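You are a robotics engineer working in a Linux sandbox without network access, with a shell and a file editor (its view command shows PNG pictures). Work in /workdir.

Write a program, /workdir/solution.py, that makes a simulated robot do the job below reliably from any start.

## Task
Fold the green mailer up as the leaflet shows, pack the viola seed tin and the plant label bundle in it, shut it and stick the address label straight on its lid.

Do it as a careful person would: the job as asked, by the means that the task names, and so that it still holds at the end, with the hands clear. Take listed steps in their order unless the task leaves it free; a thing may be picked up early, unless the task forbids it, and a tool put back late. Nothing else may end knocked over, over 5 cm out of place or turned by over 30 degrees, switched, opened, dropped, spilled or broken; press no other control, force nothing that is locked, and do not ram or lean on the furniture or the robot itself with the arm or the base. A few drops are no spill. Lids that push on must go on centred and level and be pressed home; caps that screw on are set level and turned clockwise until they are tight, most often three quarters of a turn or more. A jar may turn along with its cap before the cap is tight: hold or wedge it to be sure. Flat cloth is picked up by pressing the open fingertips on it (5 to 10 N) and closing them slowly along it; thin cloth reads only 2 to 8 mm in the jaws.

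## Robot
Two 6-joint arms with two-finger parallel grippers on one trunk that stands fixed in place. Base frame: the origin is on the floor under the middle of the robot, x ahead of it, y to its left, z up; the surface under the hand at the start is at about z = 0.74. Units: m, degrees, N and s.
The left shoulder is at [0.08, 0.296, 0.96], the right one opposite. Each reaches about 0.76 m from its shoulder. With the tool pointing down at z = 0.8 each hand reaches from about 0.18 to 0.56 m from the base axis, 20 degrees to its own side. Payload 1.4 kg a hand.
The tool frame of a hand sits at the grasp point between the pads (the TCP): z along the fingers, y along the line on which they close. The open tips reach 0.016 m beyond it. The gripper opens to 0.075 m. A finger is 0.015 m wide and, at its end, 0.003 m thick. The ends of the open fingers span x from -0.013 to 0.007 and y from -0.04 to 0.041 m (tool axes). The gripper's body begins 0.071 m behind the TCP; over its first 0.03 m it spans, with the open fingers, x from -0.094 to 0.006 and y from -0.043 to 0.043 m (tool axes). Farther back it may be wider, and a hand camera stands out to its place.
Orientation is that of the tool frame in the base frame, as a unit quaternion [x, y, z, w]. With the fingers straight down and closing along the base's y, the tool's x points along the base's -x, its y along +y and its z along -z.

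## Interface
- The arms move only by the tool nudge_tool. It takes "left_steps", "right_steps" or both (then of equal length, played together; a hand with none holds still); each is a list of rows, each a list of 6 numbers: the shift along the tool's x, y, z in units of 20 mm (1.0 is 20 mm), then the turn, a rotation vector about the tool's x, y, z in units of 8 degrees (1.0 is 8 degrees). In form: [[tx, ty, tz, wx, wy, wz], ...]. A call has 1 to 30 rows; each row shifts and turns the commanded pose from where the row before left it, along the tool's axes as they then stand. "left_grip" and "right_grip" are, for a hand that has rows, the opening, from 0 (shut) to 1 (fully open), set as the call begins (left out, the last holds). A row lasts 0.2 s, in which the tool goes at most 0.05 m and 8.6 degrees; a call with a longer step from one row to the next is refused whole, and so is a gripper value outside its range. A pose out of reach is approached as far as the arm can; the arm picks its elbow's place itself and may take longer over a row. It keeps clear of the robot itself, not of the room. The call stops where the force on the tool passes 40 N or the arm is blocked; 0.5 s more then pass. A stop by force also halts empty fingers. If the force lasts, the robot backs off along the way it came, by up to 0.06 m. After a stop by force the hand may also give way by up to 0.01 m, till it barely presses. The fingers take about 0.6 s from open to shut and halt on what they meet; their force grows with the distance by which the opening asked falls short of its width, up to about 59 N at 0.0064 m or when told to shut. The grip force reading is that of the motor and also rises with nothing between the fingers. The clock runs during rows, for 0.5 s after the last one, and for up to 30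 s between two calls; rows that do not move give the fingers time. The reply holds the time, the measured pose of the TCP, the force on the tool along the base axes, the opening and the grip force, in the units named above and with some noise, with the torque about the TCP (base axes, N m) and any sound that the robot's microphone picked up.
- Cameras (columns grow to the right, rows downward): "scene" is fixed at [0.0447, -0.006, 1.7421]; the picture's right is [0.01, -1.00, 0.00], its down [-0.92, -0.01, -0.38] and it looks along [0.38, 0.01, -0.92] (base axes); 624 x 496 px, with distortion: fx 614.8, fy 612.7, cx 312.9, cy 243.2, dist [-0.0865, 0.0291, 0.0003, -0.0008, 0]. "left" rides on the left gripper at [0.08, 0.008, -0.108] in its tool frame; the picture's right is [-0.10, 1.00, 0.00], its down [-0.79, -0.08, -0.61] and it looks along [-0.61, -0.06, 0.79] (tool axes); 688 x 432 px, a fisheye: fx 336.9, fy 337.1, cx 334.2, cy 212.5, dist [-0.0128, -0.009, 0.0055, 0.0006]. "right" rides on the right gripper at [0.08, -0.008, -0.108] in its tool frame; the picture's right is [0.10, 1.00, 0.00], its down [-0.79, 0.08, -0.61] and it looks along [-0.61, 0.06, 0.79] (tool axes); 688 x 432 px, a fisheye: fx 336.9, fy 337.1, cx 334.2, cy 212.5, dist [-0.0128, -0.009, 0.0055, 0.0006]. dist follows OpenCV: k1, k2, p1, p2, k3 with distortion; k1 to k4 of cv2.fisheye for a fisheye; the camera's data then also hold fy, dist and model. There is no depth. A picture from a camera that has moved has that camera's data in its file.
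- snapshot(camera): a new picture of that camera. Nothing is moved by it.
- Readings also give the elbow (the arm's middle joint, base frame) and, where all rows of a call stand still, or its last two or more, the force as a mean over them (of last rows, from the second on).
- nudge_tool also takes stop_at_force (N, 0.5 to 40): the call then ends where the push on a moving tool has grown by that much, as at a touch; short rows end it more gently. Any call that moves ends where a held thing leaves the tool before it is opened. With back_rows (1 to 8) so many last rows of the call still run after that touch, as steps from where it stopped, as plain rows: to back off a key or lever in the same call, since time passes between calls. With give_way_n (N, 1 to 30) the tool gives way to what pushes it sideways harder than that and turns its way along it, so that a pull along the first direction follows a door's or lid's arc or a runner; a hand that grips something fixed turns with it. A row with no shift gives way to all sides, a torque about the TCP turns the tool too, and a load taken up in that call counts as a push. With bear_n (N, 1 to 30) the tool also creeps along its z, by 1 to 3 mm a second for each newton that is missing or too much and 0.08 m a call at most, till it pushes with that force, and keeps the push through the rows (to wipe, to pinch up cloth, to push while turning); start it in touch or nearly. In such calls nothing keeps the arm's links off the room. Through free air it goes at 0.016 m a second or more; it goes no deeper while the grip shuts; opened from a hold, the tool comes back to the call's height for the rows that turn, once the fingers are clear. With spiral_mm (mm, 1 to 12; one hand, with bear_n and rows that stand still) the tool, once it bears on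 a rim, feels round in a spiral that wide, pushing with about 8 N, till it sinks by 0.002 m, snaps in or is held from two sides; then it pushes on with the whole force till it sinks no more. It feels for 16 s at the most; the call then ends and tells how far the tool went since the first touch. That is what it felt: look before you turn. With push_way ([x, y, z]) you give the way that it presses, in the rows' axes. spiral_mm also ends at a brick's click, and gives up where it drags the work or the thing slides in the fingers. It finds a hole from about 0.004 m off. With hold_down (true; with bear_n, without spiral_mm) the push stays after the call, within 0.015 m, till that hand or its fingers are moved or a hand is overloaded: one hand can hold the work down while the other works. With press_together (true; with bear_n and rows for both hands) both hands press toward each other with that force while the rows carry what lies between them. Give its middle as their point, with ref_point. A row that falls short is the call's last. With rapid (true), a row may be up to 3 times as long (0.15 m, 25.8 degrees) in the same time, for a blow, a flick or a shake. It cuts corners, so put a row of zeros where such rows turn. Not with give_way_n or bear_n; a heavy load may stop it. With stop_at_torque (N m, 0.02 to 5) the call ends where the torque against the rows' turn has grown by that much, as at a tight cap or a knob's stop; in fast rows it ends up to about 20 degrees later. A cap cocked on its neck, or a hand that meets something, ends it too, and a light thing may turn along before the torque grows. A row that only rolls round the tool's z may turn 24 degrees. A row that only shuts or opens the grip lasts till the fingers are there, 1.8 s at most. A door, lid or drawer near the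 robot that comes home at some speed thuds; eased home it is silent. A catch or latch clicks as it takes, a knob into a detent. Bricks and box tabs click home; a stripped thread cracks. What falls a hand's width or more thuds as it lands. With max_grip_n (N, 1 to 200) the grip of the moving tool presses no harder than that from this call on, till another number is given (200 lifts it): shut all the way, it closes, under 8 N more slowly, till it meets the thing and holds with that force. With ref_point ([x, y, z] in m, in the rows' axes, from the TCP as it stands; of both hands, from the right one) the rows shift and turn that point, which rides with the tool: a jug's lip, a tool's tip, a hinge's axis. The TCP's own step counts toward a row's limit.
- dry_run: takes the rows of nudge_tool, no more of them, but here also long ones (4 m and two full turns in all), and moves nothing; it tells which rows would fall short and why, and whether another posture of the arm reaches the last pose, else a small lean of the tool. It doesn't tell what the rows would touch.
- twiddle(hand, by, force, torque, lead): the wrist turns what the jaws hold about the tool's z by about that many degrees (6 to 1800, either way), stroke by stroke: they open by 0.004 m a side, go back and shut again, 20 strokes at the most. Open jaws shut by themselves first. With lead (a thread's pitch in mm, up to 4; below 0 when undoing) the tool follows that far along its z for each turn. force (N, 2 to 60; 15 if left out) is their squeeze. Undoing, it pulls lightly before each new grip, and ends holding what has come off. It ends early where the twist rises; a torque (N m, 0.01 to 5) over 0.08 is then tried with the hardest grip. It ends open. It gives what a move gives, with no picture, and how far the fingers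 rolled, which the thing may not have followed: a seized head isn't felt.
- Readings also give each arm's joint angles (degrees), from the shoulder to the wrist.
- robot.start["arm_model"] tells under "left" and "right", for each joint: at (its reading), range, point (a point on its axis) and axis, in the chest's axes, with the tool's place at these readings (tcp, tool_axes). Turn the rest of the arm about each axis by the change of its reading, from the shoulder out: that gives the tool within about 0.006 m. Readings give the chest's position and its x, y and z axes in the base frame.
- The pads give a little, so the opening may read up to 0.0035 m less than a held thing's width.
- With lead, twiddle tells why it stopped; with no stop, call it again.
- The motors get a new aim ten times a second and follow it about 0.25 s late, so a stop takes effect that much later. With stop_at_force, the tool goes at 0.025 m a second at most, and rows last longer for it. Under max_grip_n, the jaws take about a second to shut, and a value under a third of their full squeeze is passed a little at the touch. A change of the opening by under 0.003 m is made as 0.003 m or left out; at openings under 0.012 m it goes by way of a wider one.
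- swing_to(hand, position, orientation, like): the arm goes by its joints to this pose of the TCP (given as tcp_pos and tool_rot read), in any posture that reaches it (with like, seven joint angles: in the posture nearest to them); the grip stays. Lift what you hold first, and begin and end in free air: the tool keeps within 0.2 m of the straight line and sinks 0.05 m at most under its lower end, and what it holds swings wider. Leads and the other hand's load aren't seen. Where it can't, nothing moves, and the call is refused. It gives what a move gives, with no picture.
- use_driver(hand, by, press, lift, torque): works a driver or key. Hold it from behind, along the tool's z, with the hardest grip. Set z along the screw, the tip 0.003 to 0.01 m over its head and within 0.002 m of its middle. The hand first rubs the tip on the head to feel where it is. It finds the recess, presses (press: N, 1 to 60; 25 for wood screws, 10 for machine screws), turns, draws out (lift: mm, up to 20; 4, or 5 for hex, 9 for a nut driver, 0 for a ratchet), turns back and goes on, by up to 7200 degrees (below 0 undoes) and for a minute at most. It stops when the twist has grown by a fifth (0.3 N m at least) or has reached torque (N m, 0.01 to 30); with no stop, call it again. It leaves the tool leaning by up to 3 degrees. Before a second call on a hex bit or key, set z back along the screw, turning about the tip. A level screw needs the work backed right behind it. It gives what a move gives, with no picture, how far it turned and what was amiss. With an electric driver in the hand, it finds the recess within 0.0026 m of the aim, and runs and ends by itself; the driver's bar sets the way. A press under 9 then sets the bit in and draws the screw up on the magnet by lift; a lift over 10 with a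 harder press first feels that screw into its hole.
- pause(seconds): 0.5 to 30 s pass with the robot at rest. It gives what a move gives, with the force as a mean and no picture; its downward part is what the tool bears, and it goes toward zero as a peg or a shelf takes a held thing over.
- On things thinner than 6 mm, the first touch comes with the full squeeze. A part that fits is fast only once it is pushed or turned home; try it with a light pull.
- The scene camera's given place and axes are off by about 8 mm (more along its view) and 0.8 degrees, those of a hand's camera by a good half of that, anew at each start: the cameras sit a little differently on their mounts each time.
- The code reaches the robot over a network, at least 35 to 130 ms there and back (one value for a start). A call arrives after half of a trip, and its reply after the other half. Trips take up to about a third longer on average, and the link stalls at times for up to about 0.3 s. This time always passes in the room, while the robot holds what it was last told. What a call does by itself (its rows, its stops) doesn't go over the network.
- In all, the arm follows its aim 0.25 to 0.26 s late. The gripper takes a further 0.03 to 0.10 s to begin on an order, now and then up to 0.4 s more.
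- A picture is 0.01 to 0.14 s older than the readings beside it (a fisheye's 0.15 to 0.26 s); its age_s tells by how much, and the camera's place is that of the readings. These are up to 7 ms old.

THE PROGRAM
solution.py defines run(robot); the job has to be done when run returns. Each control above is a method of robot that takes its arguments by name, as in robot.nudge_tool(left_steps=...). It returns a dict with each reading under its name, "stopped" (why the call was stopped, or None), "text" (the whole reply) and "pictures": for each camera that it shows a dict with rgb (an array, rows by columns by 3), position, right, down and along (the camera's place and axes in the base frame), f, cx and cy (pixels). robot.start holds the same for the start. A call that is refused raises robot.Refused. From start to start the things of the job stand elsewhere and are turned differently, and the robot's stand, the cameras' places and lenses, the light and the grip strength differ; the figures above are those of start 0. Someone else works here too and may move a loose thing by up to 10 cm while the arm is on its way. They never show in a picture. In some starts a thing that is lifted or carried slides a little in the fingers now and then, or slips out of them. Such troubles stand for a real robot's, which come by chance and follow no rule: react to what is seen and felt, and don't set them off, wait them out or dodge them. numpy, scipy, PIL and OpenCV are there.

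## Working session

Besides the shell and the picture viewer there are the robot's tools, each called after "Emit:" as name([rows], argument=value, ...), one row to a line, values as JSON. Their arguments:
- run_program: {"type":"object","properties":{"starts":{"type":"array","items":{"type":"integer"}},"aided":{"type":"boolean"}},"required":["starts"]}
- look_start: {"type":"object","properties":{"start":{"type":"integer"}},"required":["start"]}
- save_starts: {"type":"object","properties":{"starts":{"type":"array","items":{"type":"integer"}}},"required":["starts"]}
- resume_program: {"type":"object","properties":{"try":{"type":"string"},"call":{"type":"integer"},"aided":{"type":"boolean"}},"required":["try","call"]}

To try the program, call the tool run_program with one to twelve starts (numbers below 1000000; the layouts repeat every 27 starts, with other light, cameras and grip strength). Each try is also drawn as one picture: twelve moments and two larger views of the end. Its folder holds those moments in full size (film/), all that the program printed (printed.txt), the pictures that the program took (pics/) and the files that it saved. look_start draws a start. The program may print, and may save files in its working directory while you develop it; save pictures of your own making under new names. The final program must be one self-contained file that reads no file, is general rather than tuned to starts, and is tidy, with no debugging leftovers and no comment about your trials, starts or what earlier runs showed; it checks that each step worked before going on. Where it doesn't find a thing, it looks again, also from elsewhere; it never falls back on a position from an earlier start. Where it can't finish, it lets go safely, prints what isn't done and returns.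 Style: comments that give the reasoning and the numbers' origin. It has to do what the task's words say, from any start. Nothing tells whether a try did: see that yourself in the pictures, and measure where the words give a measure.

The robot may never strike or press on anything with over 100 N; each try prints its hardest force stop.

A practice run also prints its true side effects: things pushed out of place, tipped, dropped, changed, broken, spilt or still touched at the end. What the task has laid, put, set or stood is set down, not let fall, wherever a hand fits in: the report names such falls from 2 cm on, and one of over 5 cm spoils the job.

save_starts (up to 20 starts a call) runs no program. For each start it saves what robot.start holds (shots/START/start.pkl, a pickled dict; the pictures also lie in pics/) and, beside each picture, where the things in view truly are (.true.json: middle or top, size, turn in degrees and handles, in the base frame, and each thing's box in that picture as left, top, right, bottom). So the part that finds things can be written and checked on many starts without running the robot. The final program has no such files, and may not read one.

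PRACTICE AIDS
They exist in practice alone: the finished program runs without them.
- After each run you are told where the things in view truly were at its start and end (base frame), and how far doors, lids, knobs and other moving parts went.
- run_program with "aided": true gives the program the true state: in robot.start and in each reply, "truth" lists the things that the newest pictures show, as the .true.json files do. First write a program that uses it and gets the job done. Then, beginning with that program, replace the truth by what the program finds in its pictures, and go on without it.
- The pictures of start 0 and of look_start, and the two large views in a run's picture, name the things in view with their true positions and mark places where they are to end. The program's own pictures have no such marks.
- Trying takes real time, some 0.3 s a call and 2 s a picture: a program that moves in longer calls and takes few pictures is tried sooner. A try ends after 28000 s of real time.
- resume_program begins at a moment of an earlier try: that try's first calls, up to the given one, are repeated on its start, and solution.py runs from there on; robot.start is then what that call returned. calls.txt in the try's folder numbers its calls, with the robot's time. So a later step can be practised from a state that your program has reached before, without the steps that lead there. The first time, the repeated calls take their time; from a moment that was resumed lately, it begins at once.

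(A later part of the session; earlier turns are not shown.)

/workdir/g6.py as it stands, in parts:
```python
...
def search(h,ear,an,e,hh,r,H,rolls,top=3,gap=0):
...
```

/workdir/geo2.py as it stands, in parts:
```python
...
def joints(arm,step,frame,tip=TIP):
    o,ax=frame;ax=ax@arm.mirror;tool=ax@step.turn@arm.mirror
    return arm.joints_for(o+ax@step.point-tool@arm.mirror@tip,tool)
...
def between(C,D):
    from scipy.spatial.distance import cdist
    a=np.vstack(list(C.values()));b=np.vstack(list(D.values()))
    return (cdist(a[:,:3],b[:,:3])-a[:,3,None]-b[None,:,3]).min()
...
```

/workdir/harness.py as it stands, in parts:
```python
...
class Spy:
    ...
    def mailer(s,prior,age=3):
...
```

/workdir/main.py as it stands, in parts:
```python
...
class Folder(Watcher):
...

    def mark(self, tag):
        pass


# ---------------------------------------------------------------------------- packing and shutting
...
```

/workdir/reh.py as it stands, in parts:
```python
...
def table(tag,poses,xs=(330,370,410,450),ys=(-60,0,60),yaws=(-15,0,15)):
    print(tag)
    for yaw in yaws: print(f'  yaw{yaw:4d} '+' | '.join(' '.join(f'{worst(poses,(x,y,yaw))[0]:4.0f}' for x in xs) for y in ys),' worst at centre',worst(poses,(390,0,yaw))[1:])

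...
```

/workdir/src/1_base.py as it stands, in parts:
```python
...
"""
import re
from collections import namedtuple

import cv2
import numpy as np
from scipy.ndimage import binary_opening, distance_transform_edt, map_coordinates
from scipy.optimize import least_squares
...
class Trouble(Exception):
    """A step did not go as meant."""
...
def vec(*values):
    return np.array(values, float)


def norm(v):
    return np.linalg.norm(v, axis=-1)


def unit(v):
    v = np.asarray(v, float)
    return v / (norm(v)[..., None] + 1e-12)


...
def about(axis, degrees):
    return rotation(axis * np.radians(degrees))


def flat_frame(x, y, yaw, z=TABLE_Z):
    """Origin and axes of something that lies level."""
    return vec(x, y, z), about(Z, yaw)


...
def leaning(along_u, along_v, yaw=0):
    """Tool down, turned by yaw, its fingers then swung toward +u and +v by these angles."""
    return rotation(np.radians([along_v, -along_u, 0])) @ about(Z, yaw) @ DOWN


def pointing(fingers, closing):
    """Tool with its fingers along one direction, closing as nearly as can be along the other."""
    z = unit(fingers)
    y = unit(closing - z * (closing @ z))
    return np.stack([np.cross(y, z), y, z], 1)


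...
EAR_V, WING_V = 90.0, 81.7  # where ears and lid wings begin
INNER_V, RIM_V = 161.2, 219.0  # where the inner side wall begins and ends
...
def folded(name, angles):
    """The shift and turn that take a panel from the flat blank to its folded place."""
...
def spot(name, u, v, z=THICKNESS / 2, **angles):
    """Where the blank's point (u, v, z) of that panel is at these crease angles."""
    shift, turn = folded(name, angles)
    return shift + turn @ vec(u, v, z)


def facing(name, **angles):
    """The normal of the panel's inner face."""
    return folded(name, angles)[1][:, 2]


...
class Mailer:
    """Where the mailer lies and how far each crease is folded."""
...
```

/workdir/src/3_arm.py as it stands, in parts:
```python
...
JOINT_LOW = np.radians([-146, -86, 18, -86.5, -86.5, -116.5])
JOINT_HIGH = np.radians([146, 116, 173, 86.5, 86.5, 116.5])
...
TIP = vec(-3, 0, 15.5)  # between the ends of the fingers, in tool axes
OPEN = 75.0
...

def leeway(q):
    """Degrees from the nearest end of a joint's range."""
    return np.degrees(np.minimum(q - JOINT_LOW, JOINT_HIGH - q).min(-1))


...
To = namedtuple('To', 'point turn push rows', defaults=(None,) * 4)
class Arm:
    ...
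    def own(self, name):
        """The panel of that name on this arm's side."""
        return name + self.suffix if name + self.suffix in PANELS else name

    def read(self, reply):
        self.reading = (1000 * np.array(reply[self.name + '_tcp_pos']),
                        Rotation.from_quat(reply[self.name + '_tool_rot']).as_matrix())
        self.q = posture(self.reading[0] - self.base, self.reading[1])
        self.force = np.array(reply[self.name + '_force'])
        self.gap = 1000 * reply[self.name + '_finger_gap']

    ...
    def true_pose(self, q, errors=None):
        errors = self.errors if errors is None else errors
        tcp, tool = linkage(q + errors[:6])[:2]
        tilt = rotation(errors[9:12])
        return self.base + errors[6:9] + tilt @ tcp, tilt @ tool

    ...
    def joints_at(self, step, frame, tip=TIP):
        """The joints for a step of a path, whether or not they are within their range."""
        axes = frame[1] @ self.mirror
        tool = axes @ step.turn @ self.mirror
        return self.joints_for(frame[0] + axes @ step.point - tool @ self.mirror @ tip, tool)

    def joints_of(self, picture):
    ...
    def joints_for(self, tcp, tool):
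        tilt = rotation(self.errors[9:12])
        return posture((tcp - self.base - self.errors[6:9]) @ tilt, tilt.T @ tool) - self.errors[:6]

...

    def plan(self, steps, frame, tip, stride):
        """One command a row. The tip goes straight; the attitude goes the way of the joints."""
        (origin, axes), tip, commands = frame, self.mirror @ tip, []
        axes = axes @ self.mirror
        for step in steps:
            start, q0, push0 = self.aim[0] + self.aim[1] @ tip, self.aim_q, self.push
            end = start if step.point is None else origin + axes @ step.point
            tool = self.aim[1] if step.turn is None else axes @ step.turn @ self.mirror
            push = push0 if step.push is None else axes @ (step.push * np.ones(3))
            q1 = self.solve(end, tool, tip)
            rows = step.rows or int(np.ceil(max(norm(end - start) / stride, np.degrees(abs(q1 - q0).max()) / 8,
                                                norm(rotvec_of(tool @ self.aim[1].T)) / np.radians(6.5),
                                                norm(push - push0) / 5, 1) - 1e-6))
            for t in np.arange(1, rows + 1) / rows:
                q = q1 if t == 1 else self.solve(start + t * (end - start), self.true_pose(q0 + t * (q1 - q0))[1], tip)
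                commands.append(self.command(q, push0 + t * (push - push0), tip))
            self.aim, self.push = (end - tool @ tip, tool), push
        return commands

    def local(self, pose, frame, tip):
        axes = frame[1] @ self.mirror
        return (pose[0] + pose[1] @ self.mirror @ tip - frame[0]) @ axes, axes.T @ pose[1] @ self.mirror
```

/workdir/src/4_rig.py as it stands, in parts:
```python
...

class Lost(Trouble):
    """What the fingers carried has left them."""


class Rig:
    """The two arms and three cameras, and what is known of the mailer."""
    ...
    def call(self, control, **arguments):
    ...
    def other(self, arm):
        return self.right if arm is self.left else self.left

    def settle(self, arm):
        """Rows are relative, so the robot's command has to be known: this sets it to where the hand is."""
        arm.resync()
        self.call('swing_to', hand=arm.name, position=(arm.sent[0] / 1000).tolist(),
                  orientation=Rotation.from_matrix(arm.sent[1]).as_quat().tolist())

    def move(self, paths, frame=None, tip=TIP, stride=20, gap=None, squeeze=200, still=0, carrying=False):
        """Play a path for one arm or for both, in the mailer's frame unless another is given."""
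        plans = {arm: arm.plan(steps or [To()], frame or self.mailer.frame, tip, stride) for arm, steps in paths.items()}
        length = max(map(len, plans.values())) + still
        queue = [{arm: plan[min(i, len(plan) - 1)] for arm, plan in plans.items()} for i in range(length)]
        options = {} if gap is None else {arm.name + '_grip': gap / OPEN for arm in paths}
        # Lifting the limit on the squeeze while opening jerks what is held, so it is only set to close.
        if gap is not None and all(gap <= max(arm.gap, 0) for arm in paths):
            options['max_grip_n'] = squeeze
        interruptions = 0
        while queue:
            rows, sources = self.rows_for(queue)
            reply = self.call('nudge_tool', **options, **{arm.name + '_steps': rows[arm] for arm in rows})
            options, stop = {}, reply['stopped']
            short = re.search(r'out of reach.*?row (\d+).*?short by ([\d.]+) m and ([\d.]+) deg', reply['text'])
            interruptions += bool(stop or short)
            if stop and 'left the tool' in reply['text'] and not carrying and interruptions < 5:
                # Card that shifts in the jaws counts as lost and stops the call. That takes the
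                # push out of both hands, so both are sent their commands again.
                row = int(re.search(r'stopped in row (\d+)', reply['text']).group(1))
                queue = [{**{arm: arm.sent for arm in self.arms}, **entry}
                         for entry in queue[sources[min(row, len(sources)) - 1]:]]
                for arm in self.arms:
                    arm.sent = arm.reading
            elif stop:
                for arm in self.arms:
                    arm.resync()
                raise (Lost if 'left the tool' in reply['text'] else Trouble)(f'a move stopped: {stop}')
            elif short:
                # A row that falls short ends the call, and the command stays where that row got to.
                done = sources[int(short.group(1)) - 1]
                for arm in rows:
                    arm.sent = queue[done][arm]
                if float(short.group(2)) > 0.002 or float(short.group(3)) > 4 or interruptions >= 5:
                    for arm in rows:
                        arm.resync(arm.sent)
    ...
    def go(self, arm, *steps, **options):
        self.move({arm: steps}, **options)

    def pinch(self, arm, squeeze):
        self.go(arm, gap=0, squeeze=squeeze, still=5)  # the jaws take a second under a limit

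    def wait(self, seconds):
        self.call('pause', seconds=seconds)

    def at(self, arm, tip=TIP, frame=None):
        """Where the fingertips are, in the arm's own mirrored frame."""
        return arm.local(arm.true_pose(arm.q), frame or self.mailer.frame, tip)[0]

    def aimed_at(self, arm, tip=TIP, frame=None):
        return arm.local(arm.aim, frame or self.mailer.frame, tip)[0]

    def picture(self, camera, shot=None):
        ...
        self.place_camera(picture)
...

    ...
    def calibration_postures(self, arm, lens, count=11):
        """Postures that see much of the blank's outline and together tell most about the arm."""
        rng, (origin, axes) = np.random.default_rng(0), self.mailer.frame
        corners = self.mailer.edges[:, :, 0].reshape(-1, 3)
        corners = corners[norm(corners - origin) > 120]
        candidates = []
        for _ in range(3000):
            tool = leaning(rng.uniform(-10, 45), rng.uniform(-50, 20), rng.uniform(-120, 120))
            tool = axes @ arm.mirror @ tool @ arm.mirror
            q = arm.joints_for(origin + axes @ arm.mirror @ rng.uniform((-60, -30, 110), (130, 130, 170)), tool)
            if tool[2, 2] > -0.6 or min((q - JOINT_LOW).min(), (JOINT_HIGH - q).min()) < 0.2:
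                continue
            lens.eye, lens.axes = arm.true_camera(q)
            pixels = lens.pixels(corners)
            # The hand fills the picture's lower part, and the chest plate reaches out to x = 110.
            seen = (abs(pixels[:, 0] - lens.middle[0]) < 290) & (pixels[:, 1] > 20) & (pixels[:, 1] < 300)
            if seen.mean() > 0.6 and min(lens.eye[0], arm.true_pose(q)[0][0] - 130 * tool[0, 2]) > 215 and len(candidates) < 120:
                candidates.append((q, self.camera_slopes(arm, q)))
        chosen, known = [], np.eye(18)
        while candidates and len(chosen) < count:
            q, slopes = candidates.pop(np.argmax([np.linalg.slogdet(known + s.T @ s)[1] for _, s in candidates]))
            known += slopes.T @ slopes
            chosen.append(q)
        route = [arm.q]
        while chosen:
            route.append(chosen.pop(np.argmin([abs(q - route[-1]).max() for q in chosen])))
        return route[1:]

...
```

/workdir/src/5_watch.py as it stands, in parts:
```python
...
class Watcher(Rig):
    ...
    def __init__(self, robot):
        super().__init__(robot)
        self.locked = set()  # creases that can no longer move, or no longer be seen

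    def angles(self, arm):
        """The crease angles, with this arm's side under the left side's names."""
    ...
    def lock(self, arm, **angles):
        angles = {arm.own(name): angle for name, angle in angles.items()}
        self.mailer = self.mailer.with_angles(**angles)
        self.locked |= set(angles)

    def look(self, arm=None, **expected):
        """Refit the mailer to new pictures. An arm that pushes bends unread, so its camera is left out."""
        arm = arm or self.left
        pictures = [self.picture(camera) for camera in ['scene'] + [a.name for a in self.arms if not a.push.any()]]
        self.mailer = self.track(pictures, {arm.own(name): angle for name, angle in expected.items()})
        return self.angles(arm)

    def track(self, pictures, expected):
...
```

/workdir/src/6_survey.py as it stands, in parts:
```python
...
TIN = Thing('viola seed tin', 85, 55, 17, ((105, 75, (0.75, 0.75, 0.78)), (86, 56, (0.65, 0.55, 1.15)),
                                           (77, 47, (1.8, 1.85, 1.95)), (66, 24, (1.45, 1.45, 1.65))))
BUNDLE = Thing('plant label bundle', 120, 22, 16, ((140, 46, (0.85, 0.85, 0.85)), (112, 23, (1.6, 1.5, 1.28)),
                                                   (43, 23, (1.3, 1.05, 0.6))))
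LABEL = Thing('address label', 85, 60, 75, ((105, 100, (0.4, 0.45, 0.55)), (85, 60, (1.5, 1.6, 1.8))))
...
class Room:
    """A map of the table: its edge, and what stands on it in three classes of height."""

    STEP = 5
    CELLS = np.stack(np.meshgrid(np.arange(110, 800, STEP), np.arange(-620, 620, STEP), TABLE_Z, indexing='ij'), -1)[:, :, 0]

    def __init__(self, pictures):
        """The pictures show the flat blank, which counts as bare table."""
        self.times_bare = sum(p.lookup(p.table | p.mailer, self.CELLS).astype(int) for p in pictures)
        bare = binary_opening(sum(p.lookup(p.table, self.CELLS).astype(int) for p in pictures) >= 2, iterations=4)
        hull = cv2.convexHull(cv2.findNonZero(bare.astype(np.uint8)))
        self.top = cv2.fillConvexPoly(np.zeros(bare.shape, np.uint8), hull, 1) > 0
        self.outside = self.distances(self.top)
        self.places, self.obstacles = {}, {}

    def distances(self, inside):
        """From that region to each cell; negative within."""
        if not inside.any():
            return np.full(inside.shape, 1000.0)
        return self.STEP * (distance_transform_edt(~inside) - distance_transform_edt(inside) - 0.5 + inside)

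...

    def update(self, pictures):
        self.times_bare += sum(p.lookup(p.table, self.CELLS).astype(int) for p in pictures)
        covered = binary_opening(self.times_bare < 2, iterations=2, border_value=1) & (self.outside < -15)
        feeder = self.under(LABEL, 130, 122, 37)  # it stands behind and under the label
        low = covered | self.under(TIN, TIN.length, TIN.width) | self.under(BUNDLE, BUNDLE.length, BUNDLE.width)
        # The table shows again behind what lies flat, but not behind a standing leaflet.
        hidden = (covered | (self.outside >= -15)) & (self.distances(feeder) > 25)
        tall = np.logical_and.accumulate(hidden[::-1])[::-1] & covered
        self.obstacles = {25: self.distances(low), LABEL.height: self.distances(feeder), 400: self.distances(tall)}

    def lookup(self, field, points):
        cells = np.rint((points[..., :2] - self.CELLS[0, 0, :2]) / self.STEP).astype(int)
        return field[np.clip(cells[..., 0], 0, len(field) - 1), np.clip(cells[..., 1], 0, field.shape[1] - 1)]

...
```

```bash
cd /workdir; mkdir -p old; cp -r src old/src1; python - <<'E'
import re
def sub(f,a,b,n=1):
    s=open(f).read();assert a in s,(f,a[:60]);open(f,'w').write(s.replace(a,b) if n==0 else s.replace(a,b,n))
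f='src/1_base.py'
sub(f,"import re\nfrom collections import namedtuple\n","import re\nfrom collections import namedtuple\nfrom copy import copy\nfrom functools import partial\n")
sub(f,"from scipy.ndimage import binary_opening, distance_transform_edt, map_coordinates","from scipy.ndimage import binary_opening, binary_propagation, distance_transform_edt, map_coordinates")
f='src/3_arm.py'
sub(f,'''def leeway(q):
    """Degrees from the nearest end of a joint's range."""
    return np.degrees(np.minimum(q - JOINT_LOW, JOINT_HIGH - q).min(-1))
''','''def leeway(q):
    """Degrees from the nearer end of each joint's range."""
    return np.degrees(np.minimum(q - JOINT_LOW, JOINT_HIGH - q))
''')
sub(f,'''    def plan(self, steps, frame, tip, stride):
        """One command a row. The tip goes straight; the attitude goes the way of the joints."""
        (origin, axes), tip, commands = frame, self.mirror @ tip, []
        axes = axes @ self.mirror
        for step in steps:
            start, q0, push0 = self.aim[0] + self.aim[1] @ tip, self.aim_q, self.push
            end = start if step.point is None else origin + axes @ step.point
            tool = self.aim[1] if step.turn is None else axes @ step.turn @ self.mirror
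            push = push0 if step.push is None else axes @ (step.push * np.ones(3))
''','''    def goal(self, step, frame, tip):
        """The tip's place, the tool's axes and the push at the end of a step, in the base frame."""
        origin, axes = frame[0], frame[1] @ self.mirror
        return (self.aim[0] + self.aim[1] @ tip if step.point is None else origin + axes @ step.point,
                self.aim[1] if step.turn is None else axes @ step.turn @ self.mirror,
                self.push if step.push is None else axes @ (step.push * np.ones(3)))

    def plan(self, steps, frame, tip, stride):
        """One command a row. The tip goes straight; the attitude goes the way of the joints."""
        tip, commands = self.mirror @ tip, []
        for step in steps:
            start, q0, push0 = self.aim[0] + self.aim[1] @ tip, self.aim_q, self.push
            end, tool, push = self.goal(step, frame, tip)
''')
sub(f,'''        axes = frame[1] @ self.mirror
        tool = axes @ step.turn @ self.mirror
        return self.joints_for(frame[0] + axes @ step.point - tool @ self.mirror @ tip, tool)
''','''        end, tool, _ = self.goal(step, frame, self.mirror @ tip)
        return self.joints_for(end - tool @ self.mirror @ tip, tool)
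''')
f='src/4_rig.py'
sub(f,'''class Lost(Trouble):
    """What the fingers carried has left them."""


''','')
sub(f,"still=0, carrying=False):","still=0):")
sub(f,'''            if stop and 'left the tool' in reply['text'] and not carrying and interruptions < 5:
                # Card that shifts in the jaws counts as lost and stops the call. That takes the
                # push out of both hands, so both are sent their commands again.
                row = int(re.search(r'stopped in row (\\d+)', reply['text']).group(1))
                queue = [{**{arm: arm.sent for arm in self.arms}, **entry}
                         for entry in queue[sources[min(row, len(sources)) - 1]:]]
''','''            shifted = re.search(r'row (\\d+) \\((\\w+) hand\\): the held thing left', stop or '')
            if shifted and getattr(self, shifted.group(2)).gap > 0.8 and interruptions < 5:
                # Card that only shifts in the jaws also stops the call. That takes the push out
                # of both hands, so both are sent their commands again.
                queue = [{**{arm: arm.sent for arm in self.arms}, **entry}
                         for entry in queue[sources[min(int(shifted.group(1)), len(sources)) - 1]:]]
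''')
sub(f,"raise (Lost if 'left the tool' in reply['text'] else Trouble)(f'a move stopped: {stop}')","raise Trouble(f'a move {stop}')")
sub(f,'''    def pinch(self, arm, squeeze):
        self.go(arm, gap=0, squeeze=squeeze, still=5)  # the jaws take a second under a limit
''','''    def check(self, ok, complaint):
        if not ok:
            raise Trouble(complaint)

    def pinch(self, arm, squeeze, *steps, between=(1, 6.5), frame=None):
        """Shut the jaws, which takes a second under a limit. One layer of card reads 2 to 3.5 mm."""
        self.go(arm, *steps, frame=frame, gap=0, squeeze=squeeze, still=2 if steps else 5)
        self.mark('pinched')
        self.check(between[0] < arm.gap < between[1], f'the {arm.name} jaws shut on {arm.gap:.1f} mm')

    def hold_still(self, arm, seconds):
        """Give the crease in these jaws time to set."""
        self.mark('top')
        self.check(arm.gap > 1, f'the card slipped from the {arm.name} jaws')
        self.wait(seconds)
''')
sub(f,"min((q - JOINT_LOW).min(), (JOINT_HIGH - q).min()) < 0.2","leeway(q).min() < 11.5")
sub(f,'''    def at(self, arm, tip=TIP, frame=None):''','''    def mark(self, tag):
        pass

    def at(self, arm, tip=TIP, frame=None):''')
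f='src/5_watch.py'
sub(f,'''        self.locked = set()  # creases that can no longer move, or no longer be seen
''','''        self.locked = set()  # creases that can no longer move, or no longer be seen
        self.expected = {}  # creases worked on since the last look, and where they should be now
''')
sub(f,'''    def look(self, arm=None, **expected):
        """Refit the mailer to new pictures. An arm that pushes bends unread, so its camera is left out."""
        arm = arm or self.left
        pictures = [self.picture(camera) for camera in ['scene'] + [a.name for a in self.arms if not a.push.any()]]
        self.mailer = self.track(pictures, {arm.own(name): angle for name, angle in expected.items()})
        return self.angles(arm)
''','''    def expect(self, arm, **angles):
        self.expected = {**self.expected, **{arm.own(name): angle for name, angle in angles.items()}}

    def look(self):
        """Refit the mailer to new pictures. An arm that pushes bends unread, so its camera is left out."""
        self.pictures = [self.picture(camera) for camera in ['scene'] + [a.name for a in self.arms if not a.push.any()]]
        self.mailer, self.expected = self.track(self.pictures, self.expected), {}

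    def confirm(self, arm, **least):
        """Look, and make sure that these creases are folded at least so far."""
        self.look()
        for name, angle in least.items():
            self.check(self.angles(arm)[name] >= angle, f'the crease {arm.own(name)} is at {self.angles(arm)[name]:.0f} degrees')
''')
sub(f,"        self.locked |= set(angles)","        self.locked = self.locked | set(angles)")
f='src/6_survey.py'
s=open(f).read();a=s.index("    def __init__(self, pictures):");b=s.index("        hull = cv2")
s=s[:a]+'''    def __init__(self, pictures):
        """The pictures show the flat blank, which counts as bare table."""
        self.times_bare = sum(self.shown(picture, picture.table | picture.mailer) for picture in pictures)
        bare = binary_opening(sum(self.shown(picture, picture.table) for picture in pictures) >= 2, iterations=4)
'''+s[b:]
a=s.index("    def update(self");b=s.index("    def lookup(self, field")
s=s[:a]+'''    def update(self, pictures):
        self.times_bare += sum(self.shown(picture, picture.table) for picture in pictures)
        covered = binary_opening((self.times_bare < 2) & (self.outside < -10), iterations=2)
        feeder = self.distances(self.under(LABEL, 130, 122, 37))  # it stands behind and under the label
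        low = covered | self.under(TIN, TIN.length, TIN.width) | self.under(BUNDLE, BUNDLE.length, BUNDLE.width)
        # The table shows again behind what lies flat, but not behind a standing leaflet.
        tall = binary_propagation(self.CELLS[..., 0] > 780, mask=covered & (feeder > 35)) & covered
        self.obstacles = {25: self.distances(low), LABEL.height: feeder, 400: self.distances(tall)}

'''+s[b:]
s=s.replace('''    def distances(self, inside):''','''    def shown(self, picture, mask):
        """The cells that show within a mask, slivers aside."""
        return picture.lookup(cv2.morphologyEx(mask.astype(np.uint8), cv2.MORPH_OPEN, np.ones((7, 7))), self.CELLS).astype(int)

    def distances(self, inside):''')
s=s.replace("np.arange(110, 800, STEP)","np.arange(110, 820, STEP)")
open(f,'w').write(s)
E
cat > src/7_fold.py <<'E'
# ---------------------------------------------------------------------------- folding

PAD = vec(5, OPEN / 2, 16)  # the front corner of the outer finger's pad, with the jaws open
READY = To(vec(-20, 195, 120), leaning(10, -25))  # beside the mailer, with all of it in view
SIDE_HOLD = To(vec(-15, 89.5, 30), leaning(40, 0))  # leaning well clear of the upright lid


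def finger(offset):
    """The end of the finger that stands this far out along the closing line."""
    return vec(-3, offset, 16)


def jaws_on(panel, u, v, approach, flip=1, **angles):
    """Jaws on a panel's point, coming from a given direction."""
    return spot(panel, u, v, **angles), pointing(-unit(approach), -flip * facing(panel, **angles))


def flap_in_line(parent, approach, **angles):
    """The angle at which a side flap of that panel points along the approach."""
    return np.degrees(np.arctan2(approach @ facing(parent, **angles), approach[1]))


class Holder(Watcher):
    """Holding the mailer still, and shifting it."""

    def ready(self, *arms):
        """Near the chest, or when much turned, the mailer's own frame would be a poor guide."""
        x, y, yaw = self.mailer.pose
        frame = flat_frame(max(x, 350), y, np.clip(yaw, -15, 15))
        self.move({arm: [READY._replace(push=0)] for arm in arms}, frame=frame, stride=35)
        for arm in arms:
            if norm(self.at(arm, frame=frame) - READY.point) > 6:  # the count of the command has gone astray
                self.settle(arm)
                self.go(arm, READY, frame=frame)

    def pin(self, arm, u, v, turn, force, gap=41, via=()):
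        """Press the card on the table with both fingertips; one alone would let it swivel."""
        if arm.push.any():
            self.unpin(arm)
        self.go(arm, *via, To(vec(u, v, 28), turn), gap=gap, stride=30)
        self.go(arm, To(vec(u, v, 11)), To(vec(u, v, 3), rows=3), To(push=-force * Z, rows=5))
        self.look()
        self.check(norm(self.at(arm)[:2] - (u, v)) < 20, 'the mailer was not under the hand')

    def unpin(self, arm, *then):
        self.go(arm, To(push=0), To(self.aimed_at(arm) + 24 * Z), *then)

    def hold_floor(self, arm, u=8, v=33, lean=34, gap=41):
        """In over the side, between the ears, leaning away from the upright lid."""
        turn = leaning(lean, -6 * (gap < 50))
        self.pin(arm, u, v, turn, 13, gap, via=[To(vec(-30, 150, 100), turn), To(vec(u - 28, v, 90))])

    def leave_floor(self, arm):
        self.unpin(arm, To(vec(-20, 45, 90)), To(vec(-25, 150, 105)))
        self.ready(arm)

    def grip_side(self, arm):
        """Pinch a finished side wall, which is 9 mm thick."""
        self.go(arm, To(SIDE_HOLD.point + vec(-40, 0, 70), SIDE_HOLD.turn), gap=36, stride=30)
        self.go(arm, To(SIDE_HOLD.point + vec(-10, 0, 30)), SIDE_HOLD, stride=12, still=1)
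        self.pinch(arm, 40, between=(6, 13))

    def hold_side(self, arm):
        self.grip_side(arm)
        self.go(arm, To(push=-14 * Z))
        self.look()

    def leave_side(self, arm):
        point = self.at(arm)
        self.go(arm, To(point + 3 * Z, push=0, rows=3))
        self.go(arm, To(rows=2), To(vec(point[0] - 30, point[1], 95)), gap=30)
        self.ready(arm)

    def slide(self, arm, pose):
        """Move the tray by a side wall."""
        self.grip_side(arm)
        point, turn = arm.local(arm.true_pose(arm.q), self.mailer.frame, TIP)
        self.mailer = Mailer(pose, self.mailer.angles)
        self.go(arm, To(point + 2 * Z, turn), stride=15, still=1)
        self.leave_side(arm)
        self.look()

    def drag(self, grip, lean, pose):
        """Slide the blank under a fingertip on each side. It trails, so the hands go a little farther."""
        (origin, axes), goal = self.mailer.frame, flat_frame(*pose)
        ends = {arm: arm.mirror @ axes.T @ (goal[0] + goal[1] @ arm.mirror @ grip - origin) for arm in self.arms}
        rows = 4 + int(max(norm(end - grip) for end in ends.values()) / 12)
        turn = leaning(lean, -20, -80)
        self.move({arm: [To(grip + vec(0, 30, 80), turn), To(grip + 30 * Z)] for arm in ends}, gap=0, stride=35)
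        self.move({arm: [To(grip + 11 * Z), To(grip + 3 * Z, rows=2), To(push=-6 * Z)] for arm in ends})
        self.move({arm: [To(push=3.5 * unit(end - grip) - 6 * Z),
                         To(end + 7 * unit(end - grip) + 3 * Z, arm.mirror @ axes.T @ goal[1] @ arm.mirror @ turn, rows=rows),
                         To(rows=2), To(end + 3 * Z, push=-4 * Z), To(push=0), To(end + 40 * Z)] for arm, end in ends.items()})
        self.mailer = Mailer(pose, self.mailer.angles)
        self.ready(*self.arms)
        self.look()

    def ways_to_shift(self):
        """Each is a method and its arguments, to which the new pose is to be added."""
        finished = [(Holder.slide, arm) for arm in self.arms if arm.own('outer') in self.locked]
        back = self.mailer.angles['back']
        grips = [(vec(0, 135, 0), 18)] + [(vec(0, 135, 0), 0)] * (back < 60)
        grips += [(vec(82, 112, 0), lean) for lean in (0, 18) if back < 8]
        return finished or [(Holder.drag, *grip) for grip in grips]


class Folder(Holder):
    """The folds. Card springs back to about 0.6 of the farthest it was held for 15 s, so each
    crease is taken far past its place and held there."""

    def prise(self, arm, panel, u, edge, lean, shares, farthest, thrust, lift):
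        """Card that lies flat cannot be pinched. Pushed against its cut edge, a pad has friction
        enough to lift it and set a first fold. shares say how the creases split that fold."""
        helper = self.other(arm)
        bearing = helper.push[2] * Z
        self.go(arm, To(vec(u, edge + 30, 90)), To(vec(u, edge + 10, 30), leaning(lean, -14, 15)), tip=PAD, gap=OPEN, stride=30)
        self.go(arm, To(vec(u, edge + 4, 7)), To(vec(u, edge + 4, -1), push=-2 * Z, rows=3), tip=PAD, still=1)
        self.expect(arm, **{name: 0.45 * share * farthest for name, share in shares.items()})
        # The fingertip may stick on the table short of the edge; too hard a push makes it jump over.
        for force in (3, 5, 7, 9):
            self.move({arm: [To(vec(u, edge - 3, -1), push=vec(0, -force, -2.5), rows=3)],
                       helper: [To(push=bearing - force / 3 * Y, rows=3)]}, tip=PAD, still=1)
            if self.at(arm, PAD)[1] < edge - 1 - 0.45 * force:  # the arm bends 0.45 mm a newton unread
                break
        self.mark(f'edge{force}')
        self.move({arm: [To(push=vec(0, -thrust, -2), rows=3)], helper: [To(push=bearing - thrust / 2 * Y, rows=3)]}, tip=PAD)
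        # From 30 degrees on friction matters less and less, and the thrust fades.
        slopes = np.arange(0, farthest + 1, 7)
        thrusts = thrust * np.interp(slopes, (35, 80), (1, 0.3))
        self.move({arm: [To(spot(panel, u, edge, 0, **{name: share * a for name, share in shares.items()}) - 3 * Z,
                            push=about(X, a) @ vec(0, -t, lift), rows=1) for a, t in zip(slopes, thrusts)],
                   helper: [To(push=bearing - t * np.cos(np.radians(a)) / 2 * Y, rows=1) for a, t in zip(slopes, thrusts)]},
                  tip=PAD)
        self.mark('prised')
        self.move({arm: [To(self.at(arm, PAD) + vec(0, 20, 12), push=0), To(vec(u, edge + 25, 85))],
                   helper: [To(push=bearing, rows=2)]}, tip=PAD)
        self.look()

    def edge_height(self, arm, panel, u, edge):
        return spot(panel, u, edge, 0, **self.angles(arm))[2]

    def prise_up(self, arm, panel, u, edge, *how):
        """Until a finger fits under the edge."""
        for shift in (0, -6, 6, 0):
            if self.edge_height(arm, panel, u, edge) < 14:
                self.prise(arm, panel, u + shift, edge, *how)
        self.check(self.edge_height(arm, panel, u, edge) >= 14, f'the {arm.own(panel)} flap would not lift')

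    def grip_flap(self, arm, grip, edge, squeeze, gap=24):
        """Bring the lower finger in under the edge of a prised flap, then pinch it."""
        lower = TIP - gap / 2 * np.sign(grip.turn[2, 1]) * Y
        under = vec(edge[0], edge[1] + 3, max(edge[2] - 12, 7))
        end = grip.point + grip.turn @ (lower - TIP)
        self.go(arm, To(under + vec(0, 22, 45), grip.turn), To(under + vec(0, 10, 5)), tip=lower, gap=gap)
        self.go(arm, To(under), To(np.r_[end[:2], max(end[2], 6)]), tip=lower, stride=8, still=1)
        self.pinch(arm, squeeze, grip._replace(rows=3))

    def grip_raised(self, arm, grip, squeeze, gap, away):
        """Along the fingers onto a flap that stands clear of the table."""
        self.go(arm, grip._replace(point=grip.point - away * grip.turn[:, 2]), gap=gap)
        self.go(arm, grip, stride=11, still=1)
        self.pinch(arm, squeeze)

    def let_go(self, arm, gap, away):
        point, turn = arm.local(arm.aim, self.mailer.frame, TIP)
        self.go(arm, To(rows=2), To(point - away * turn[:, 2]), gap=gap)

    # ------------------------------------------------------------------------ back and front walls

    @staticmethod
    def on_wing(wall, push=None, slant=-0.1, lid=-3):
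        """Jaws on the lid's wing, whose crease turns as the wall rises so that the wrist need not."""
        angles, approach = dict(back=wall, lid=lid), unit(vec(slant, 0.8, 0.6))
        return To(*jaws_on('wing', 170, 102, approach, wing=flap_in_line('lid', approach, **angles), **angles), push)

    def grip_wing(self, arm):
        now = self.angles(arm)
        self.grip_raised(arm, self.on_wing(now['back'], slant=0, lid=now['lid']), 22, 41, 75)
        return now['back']

    def lift_back_wall(self, arm):
        """By the lid's wing, which is a long lever: 3.3 N there yields the wall's crease."""
        helper, wall = self.other(arm), self.angles(arm)['back']
        if wall > 35:
            return
        if wall < 8 and self.edge_height(arm, 'wing', 178, 133.7) < 14:
            self.pin(helper, 150, 40, leaning(15, -25, -90), 18, gap=30, via=[To(vec(60, 100, 90))])
            self.prise_up(arm, 'wing', 178, 133.7, 15, dict(wing=1), 77, 13, 4)
        self.pin(helper, 5, 45, leaning(22, -8, -90), 17, gap=0)
        if wall < 8:
            self.grip_flap(arm, self.on_wing(0, lid=0), spot('wing', 175, 133.7, 0, **self.angles(arm)), 22)
        else:
            self.grip_wing(arm)
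        self.expect(arm, back=48, wing=12)
        self.go(arm, *[self.on_wing(a, min(3.3, a / 4) * facing('back', back=a)) for a in np.linspace(wall, 98, 14)[1:]],
                stride=10)
        self.hold_still(arm, 8)
        self.go(arm, *[self.on_wing(a, (a - 56) / 13 * facing('back', back=a)) for a in np.linspace(98, 56, 6)])
        self.let_go(arm, 45, 60)
        self.unpin(helper, To(vec(-10, 120, 80)))
        self.ready(*self.arms)
        self.confirm(arm, back=30)

    def overfold_back_wall(self, arm):
        """The lid comes down over the floor, so the helper holds its own side flap. The push goes
        downward as soon as it can, which keeps the blank from turning."""
        def pressing(wall, share=1.0):
            across = 3.3 * facing('back', back=wall)
            down = -3.5 / max(0.58, abs(np.cos(np.radians(wall)))) * Z
            return self.on_wing(wall, share * (across + np.clip((wall - 95) / 25, 0, 1) * (down - across)), slant=0)

        helper = self.other(arm)
        self.pin(helper, 10, 140, leaning(12, -30), 17, gap=0)
        wall = self.grip_wing(arm)
        self.expect(arm, back=88, lid=4, wing=-4, back_ear=-15, back_ear_r=-15)
        self.go(arm, *[pressing(a, min(1, (a - wall) / 40)) for a in np.linspace(wall, 166, 17)[1:]], stride=10, still=1)
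        self.hold_still(arm, 20)
        self.go(arm, *[pressing(a, (a - 98) / 68) for a in np.linspace(166, 98, 10)])
        self.let_go(arm, 45, 60)
        self.unpin(helper)
        self.ready(*self.arms)
        self.confirm(arm, back=78)

    @staticmethod
    def on_ear(wall, flip=1, slant=0.0):
        approach = unit(vec(slant, 0.8, 0.6))
        return To(*jaws_on('front_ear', -88, 108, approach, flip, front=wall,
                           front_ear=flap_in_line('front', approach, front=wall)))

    def lift_front_wall(self, arm):
        """By its ear. The wrist's roll ends at 104 degrees."""
        wall = self.angles(arm)['front']
        if wall < 15:
            self.prise_up(arm, 'front_ear', -78, 138, 10, dict(front_ear=1), 77, 10, 2.5)
            self.grip_flap(arm, self.on_ear(0), spot('front_ear', -85, 138, 0, **self.angles(arm)), 50)
        else:
            self.grip_raised(arm, self.on_ear(wall), 50, 34, 55)
        self.expect(arm, front=50, front_ear=25)
        self.go(arm, *[self.on_ear(a, slant=max(0, a - 80) / 200) for a in np.linspace(wall, 104, 14)[1:]], stride=10, still=1)
        self.hold_still(arm, 0.5)
        self.go(arm, *[self.on_ear(a) for a in np.linspace(90, 56, 5)])
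        self.let_go(arm, 34, 55)
        self.confirm(arm, front=35)

    def fold_front_wall(self, arm):
        """Once it is lifted, the same hold with the hand half a turn back takes the wall as far as it goes."""
        helper = self.other(arm)
        self.hold_floor(helper, 18, 40, 27, OPEN)
        if self.angles(arm)['front'] < 35:
            self.lift_front_wall(arm)
        wall = self.angles(arm)['front']
        self.grip_raised(arm, self.on_ear(wall, -1, -0.15), 50, 34, 55)
        self.expect(arm, front=85, front_ear=0)
        self.go(arm, *[self.on_ear(a, -1, -0.15) for a in np.linspace(wall, 160, 14)[1:]], stride=10, still=1)
        self.hold_still(arm, 20)
        self.go(arm, *[self.on_ear(a, -1, -0.15) for a in np.linspace(160, 97, 8)[1:]])
        self.let_go(arm, 45, 60)
        self.ready(arm)
        self.leave_floor(helper)
        self.confirm(arm, front=72)

    # ------------------------------------------------------------------------ ears

    def fold_ear(self, arm, wall):
        """Sweep the ear round with the shut fingertips until it nearly lies on its wall."""
        ear, now = wall + '_ear', self.angles(arm)
        u, turn, farthest, force = (78.5, leaning(38, -25), 168, 2.5) if wall == 'back' else (-78.5, leaning(0, -22), 152, 2)

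        def behind(angle, share=0.0, radius=34, off=5):
            angles = {wall: now[wall], ear: angle}
            return To(spot(ear, u, EAR_V + radius, -off, **angles), turn, share * force * facing(ear, **angles))

        first = min(0, now[ear])
        outside = behind(first, 0, 75, 12)
        self.go(arm, To(outside.point + 50 * Z, turn), outside, behind(first, 0, 34, 12), gap=0)
        self.expect(arm, **{wall: 72, ear: 95})
        self.go(arm, *[behind(a, 1) for a in np.linspace(10, farthest, 15)], still=1)
        self.mark(ear)
        self.wait(15)
        clear = behind(80, 0, 34, 25)
        self.go(arm, *[behind(a, (a - 90) / 75) for a in np.linspace(farthest, 90, 5)], clear,
                To(clear.point + vec(-20 * (u > 0), 30, 50)))
        self.ready(arm)
        self.confirm(arm, **{ear: 78})

    def fold_ears(self, arm):
        self.hold_floor(self.other(arm))
        for wall in ('front', 'back'):
            if self.angles(arm)[wall + '_ear'] < 78:
                self.fold_ear(arm, wall)
        self.leave_floor(self.other(arm))

    # ------------------------------------------------------------------------ side walls

    def seat_walls(self, arm):
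        """A folded crease stays anywhere within some 20 degrees, and the ears' sweep pushed both out."""
        def outside(wall, force=0):
            return To(spot('front', -98.5, 62, -5, front=wall), leaning(15, -20), force * X)

        start = outside(min(75, self.angles(arm)['front']) - 25)
        self.expect(arm, front=86)
        self.go(arm, To(start.point + vec(0, 30, 60), start.turn), start, outside(80, 1), outside(95, 2), gap=0, still=1)
        self.mark('seat')
        self.go(arm, To(start.point + 10 * X, push=0), To(start.point + vec(0, 40, 60)), READY)
        self.grip_wing(arm)
        self.expect(arm, back=86, wing=-4)
        self.go(arm, self.on_wing(99, 1.5 * facing('back', back=99), 0, 4), stride=6, still=2)
        self.mark('seat')
        self.go(arm, self.on_wing(90, 0, 0, 4), stride=6)
        self.let_go(arm, 30, 70)
        self.ready(arm)
        self.look()

    def raise_side(self, arm):
        """Curl the rim up, pinch it and stand the whole flap up, which folds the outer wall's foot."""
        def on_rim(outer, curl, force=0):
            angles = dict(outer=outer, top=curl / 2, inner=curl / 2)
            point, turn = jaws_on('inner', 0, 200, folded('inner', angles)[1][:, 1], **angles)
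            return To(point, turn @ about(Y, -22), force * facing('outer', **angles))

        # The two creases at the wall's top are half as stiff as its foot's, so they take most of it.
        self.prise_up(arm, 'inner', -6, RIM_V, 22, dict(outer=0.16, top=0.42, inner=0.42), 84, 8, 2.2)
        start = on_rim(0, 36)
        lower = TIP - 19 * np.sign(start.turn[2, 1]) * Y
        self.go(arm, To(vec(-8, 245, 70), start.turn), To(vec(-8, 245, 30)), To(vec(-8, 235, 9)), To(vec(0, 203, 9), rows=3),
                tip=lower, gap=38)
        self.go(arm, start._replace(rows=3), still=1)
        self.pinch(arm, 30)
        self.expect(arm, outer=38, top=10, inner=8)
        self.go(arm, *[on_rim(a, np.interp(a, [0, 50, 88], [36, 15, 6]), 2) for a in np.linspace(0, 88, 12)[1:]], still=1)
        self.hold_still(arm, 0.5)
        self.go(arm, *[on_rim(a, 12) for a in (75, 62, 52)])
        self.let_go(arm, 50, 50)
        self.confirm(arm, outer=22)

    def roll_side(self, arm):
        """The inner finger pushes the flap upright and bends it over; then the jaws straddle the wall,
        slide down it and squeeze it double, and a push down clicks the tabs into the floor."""
        def behind(outer, curl, force=2.5):
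            angles = dict(outer=outer, top=curl / 2, inner=curl / 2)
            return To(spot('inner', 0, INNER_V + 38, -3, **angles), leaning(31, -28), force * facing('inner', **angles))

        now = self.angles(arm)
        curl = np.clip(now['top'] + now['inner'] - 10, 17, 90)
        start = behind(min(50, now['outer'] + 4), curl)
        self.go(arm, To(start.point + vec(0, 45, 50), start.turn), To(start.point + vec(0, 30, -5)),
                To(start.point + vec(0, 5, -3)), tip=finger(-26.5), gap=49.5)
        self.expect(arm, outer=90, top=82, inner=98)
        self.go(arm, *[behind(a, curl + 3) for a in (55, 70, 85, 92)], *[behind(92, a, 3.5) for a in np.linspace(curl, 95, 6)[1:]],
                tip=finger(-26.5), still=1)
        self.mark('arc')
        self.go(arm, To(vec(0, 94, 48), leaning(31, -20), vec(0, -1, -3), 3), tip=finger(18), gap=36, still=1)
        self.go(arm, To(vec(0, 95, 24), leaning(31, -6), vec(0, -1, -2), 4), To(vec(0, 95, 17), leaning(31, 0), 0, 2),
                tip=finger(18), still=1)
        self.mark('down')
        self.sounds = ''
        self.go(arm, To(vec(0, 90, 15), rows=3), gap=0, still=5)
        self.mark('squeezed')
        self.go(arm, gap=0, squeeze=12, still=2)  # a hard squeeze locks the layers by friction
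        for force in (10, 16, 22):
            self.go(arm, To(vec(0, 90, 14), push=-force * Z, rows=2), still=1)
            self.mark(force)
            if 'click' in self.sounds:
                break
        clicked = 'click' in self.sounds
        self.leave_side(arm)
        self.check(clicked, f'the tabs of the {arm.name} wall did not click')
        self.lock(arm, outer=90, top=82, inner=98, front_ear=90, back_ear=90)

    def fold_side(self, arm):
        helper = self.other(arm)
        if helper.own('outer') in self.locked:
            self.hold_side(helper)
        elif self.angles(arm)['outer'] < 22:
            self.hold_floor(helper)
            if self.angles(arm)['outer'] < 10:
                self.seat_walls(arm)
        if self.angles(arm)['outer'] < 22:
            self.raise_side(arm)
        if helper.own('outer') not in self.locked:  # on the floor it would be in the way
            via = [To(vec(-25, 40, 90))] * bool(helper.push.any()) + [To(vec(-25, 130, 90))]
            self.pin(helper, 0, 130, leaning(32, -12), 12, via=via)
        self.roll_side(arm)
        if helper.own('outer') in self.locked:
            self.leave_side(helper)
        else:
            self.unpin(helper)
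            self.ready(helper)
        self.look()


E
```

```text
(no output)
```

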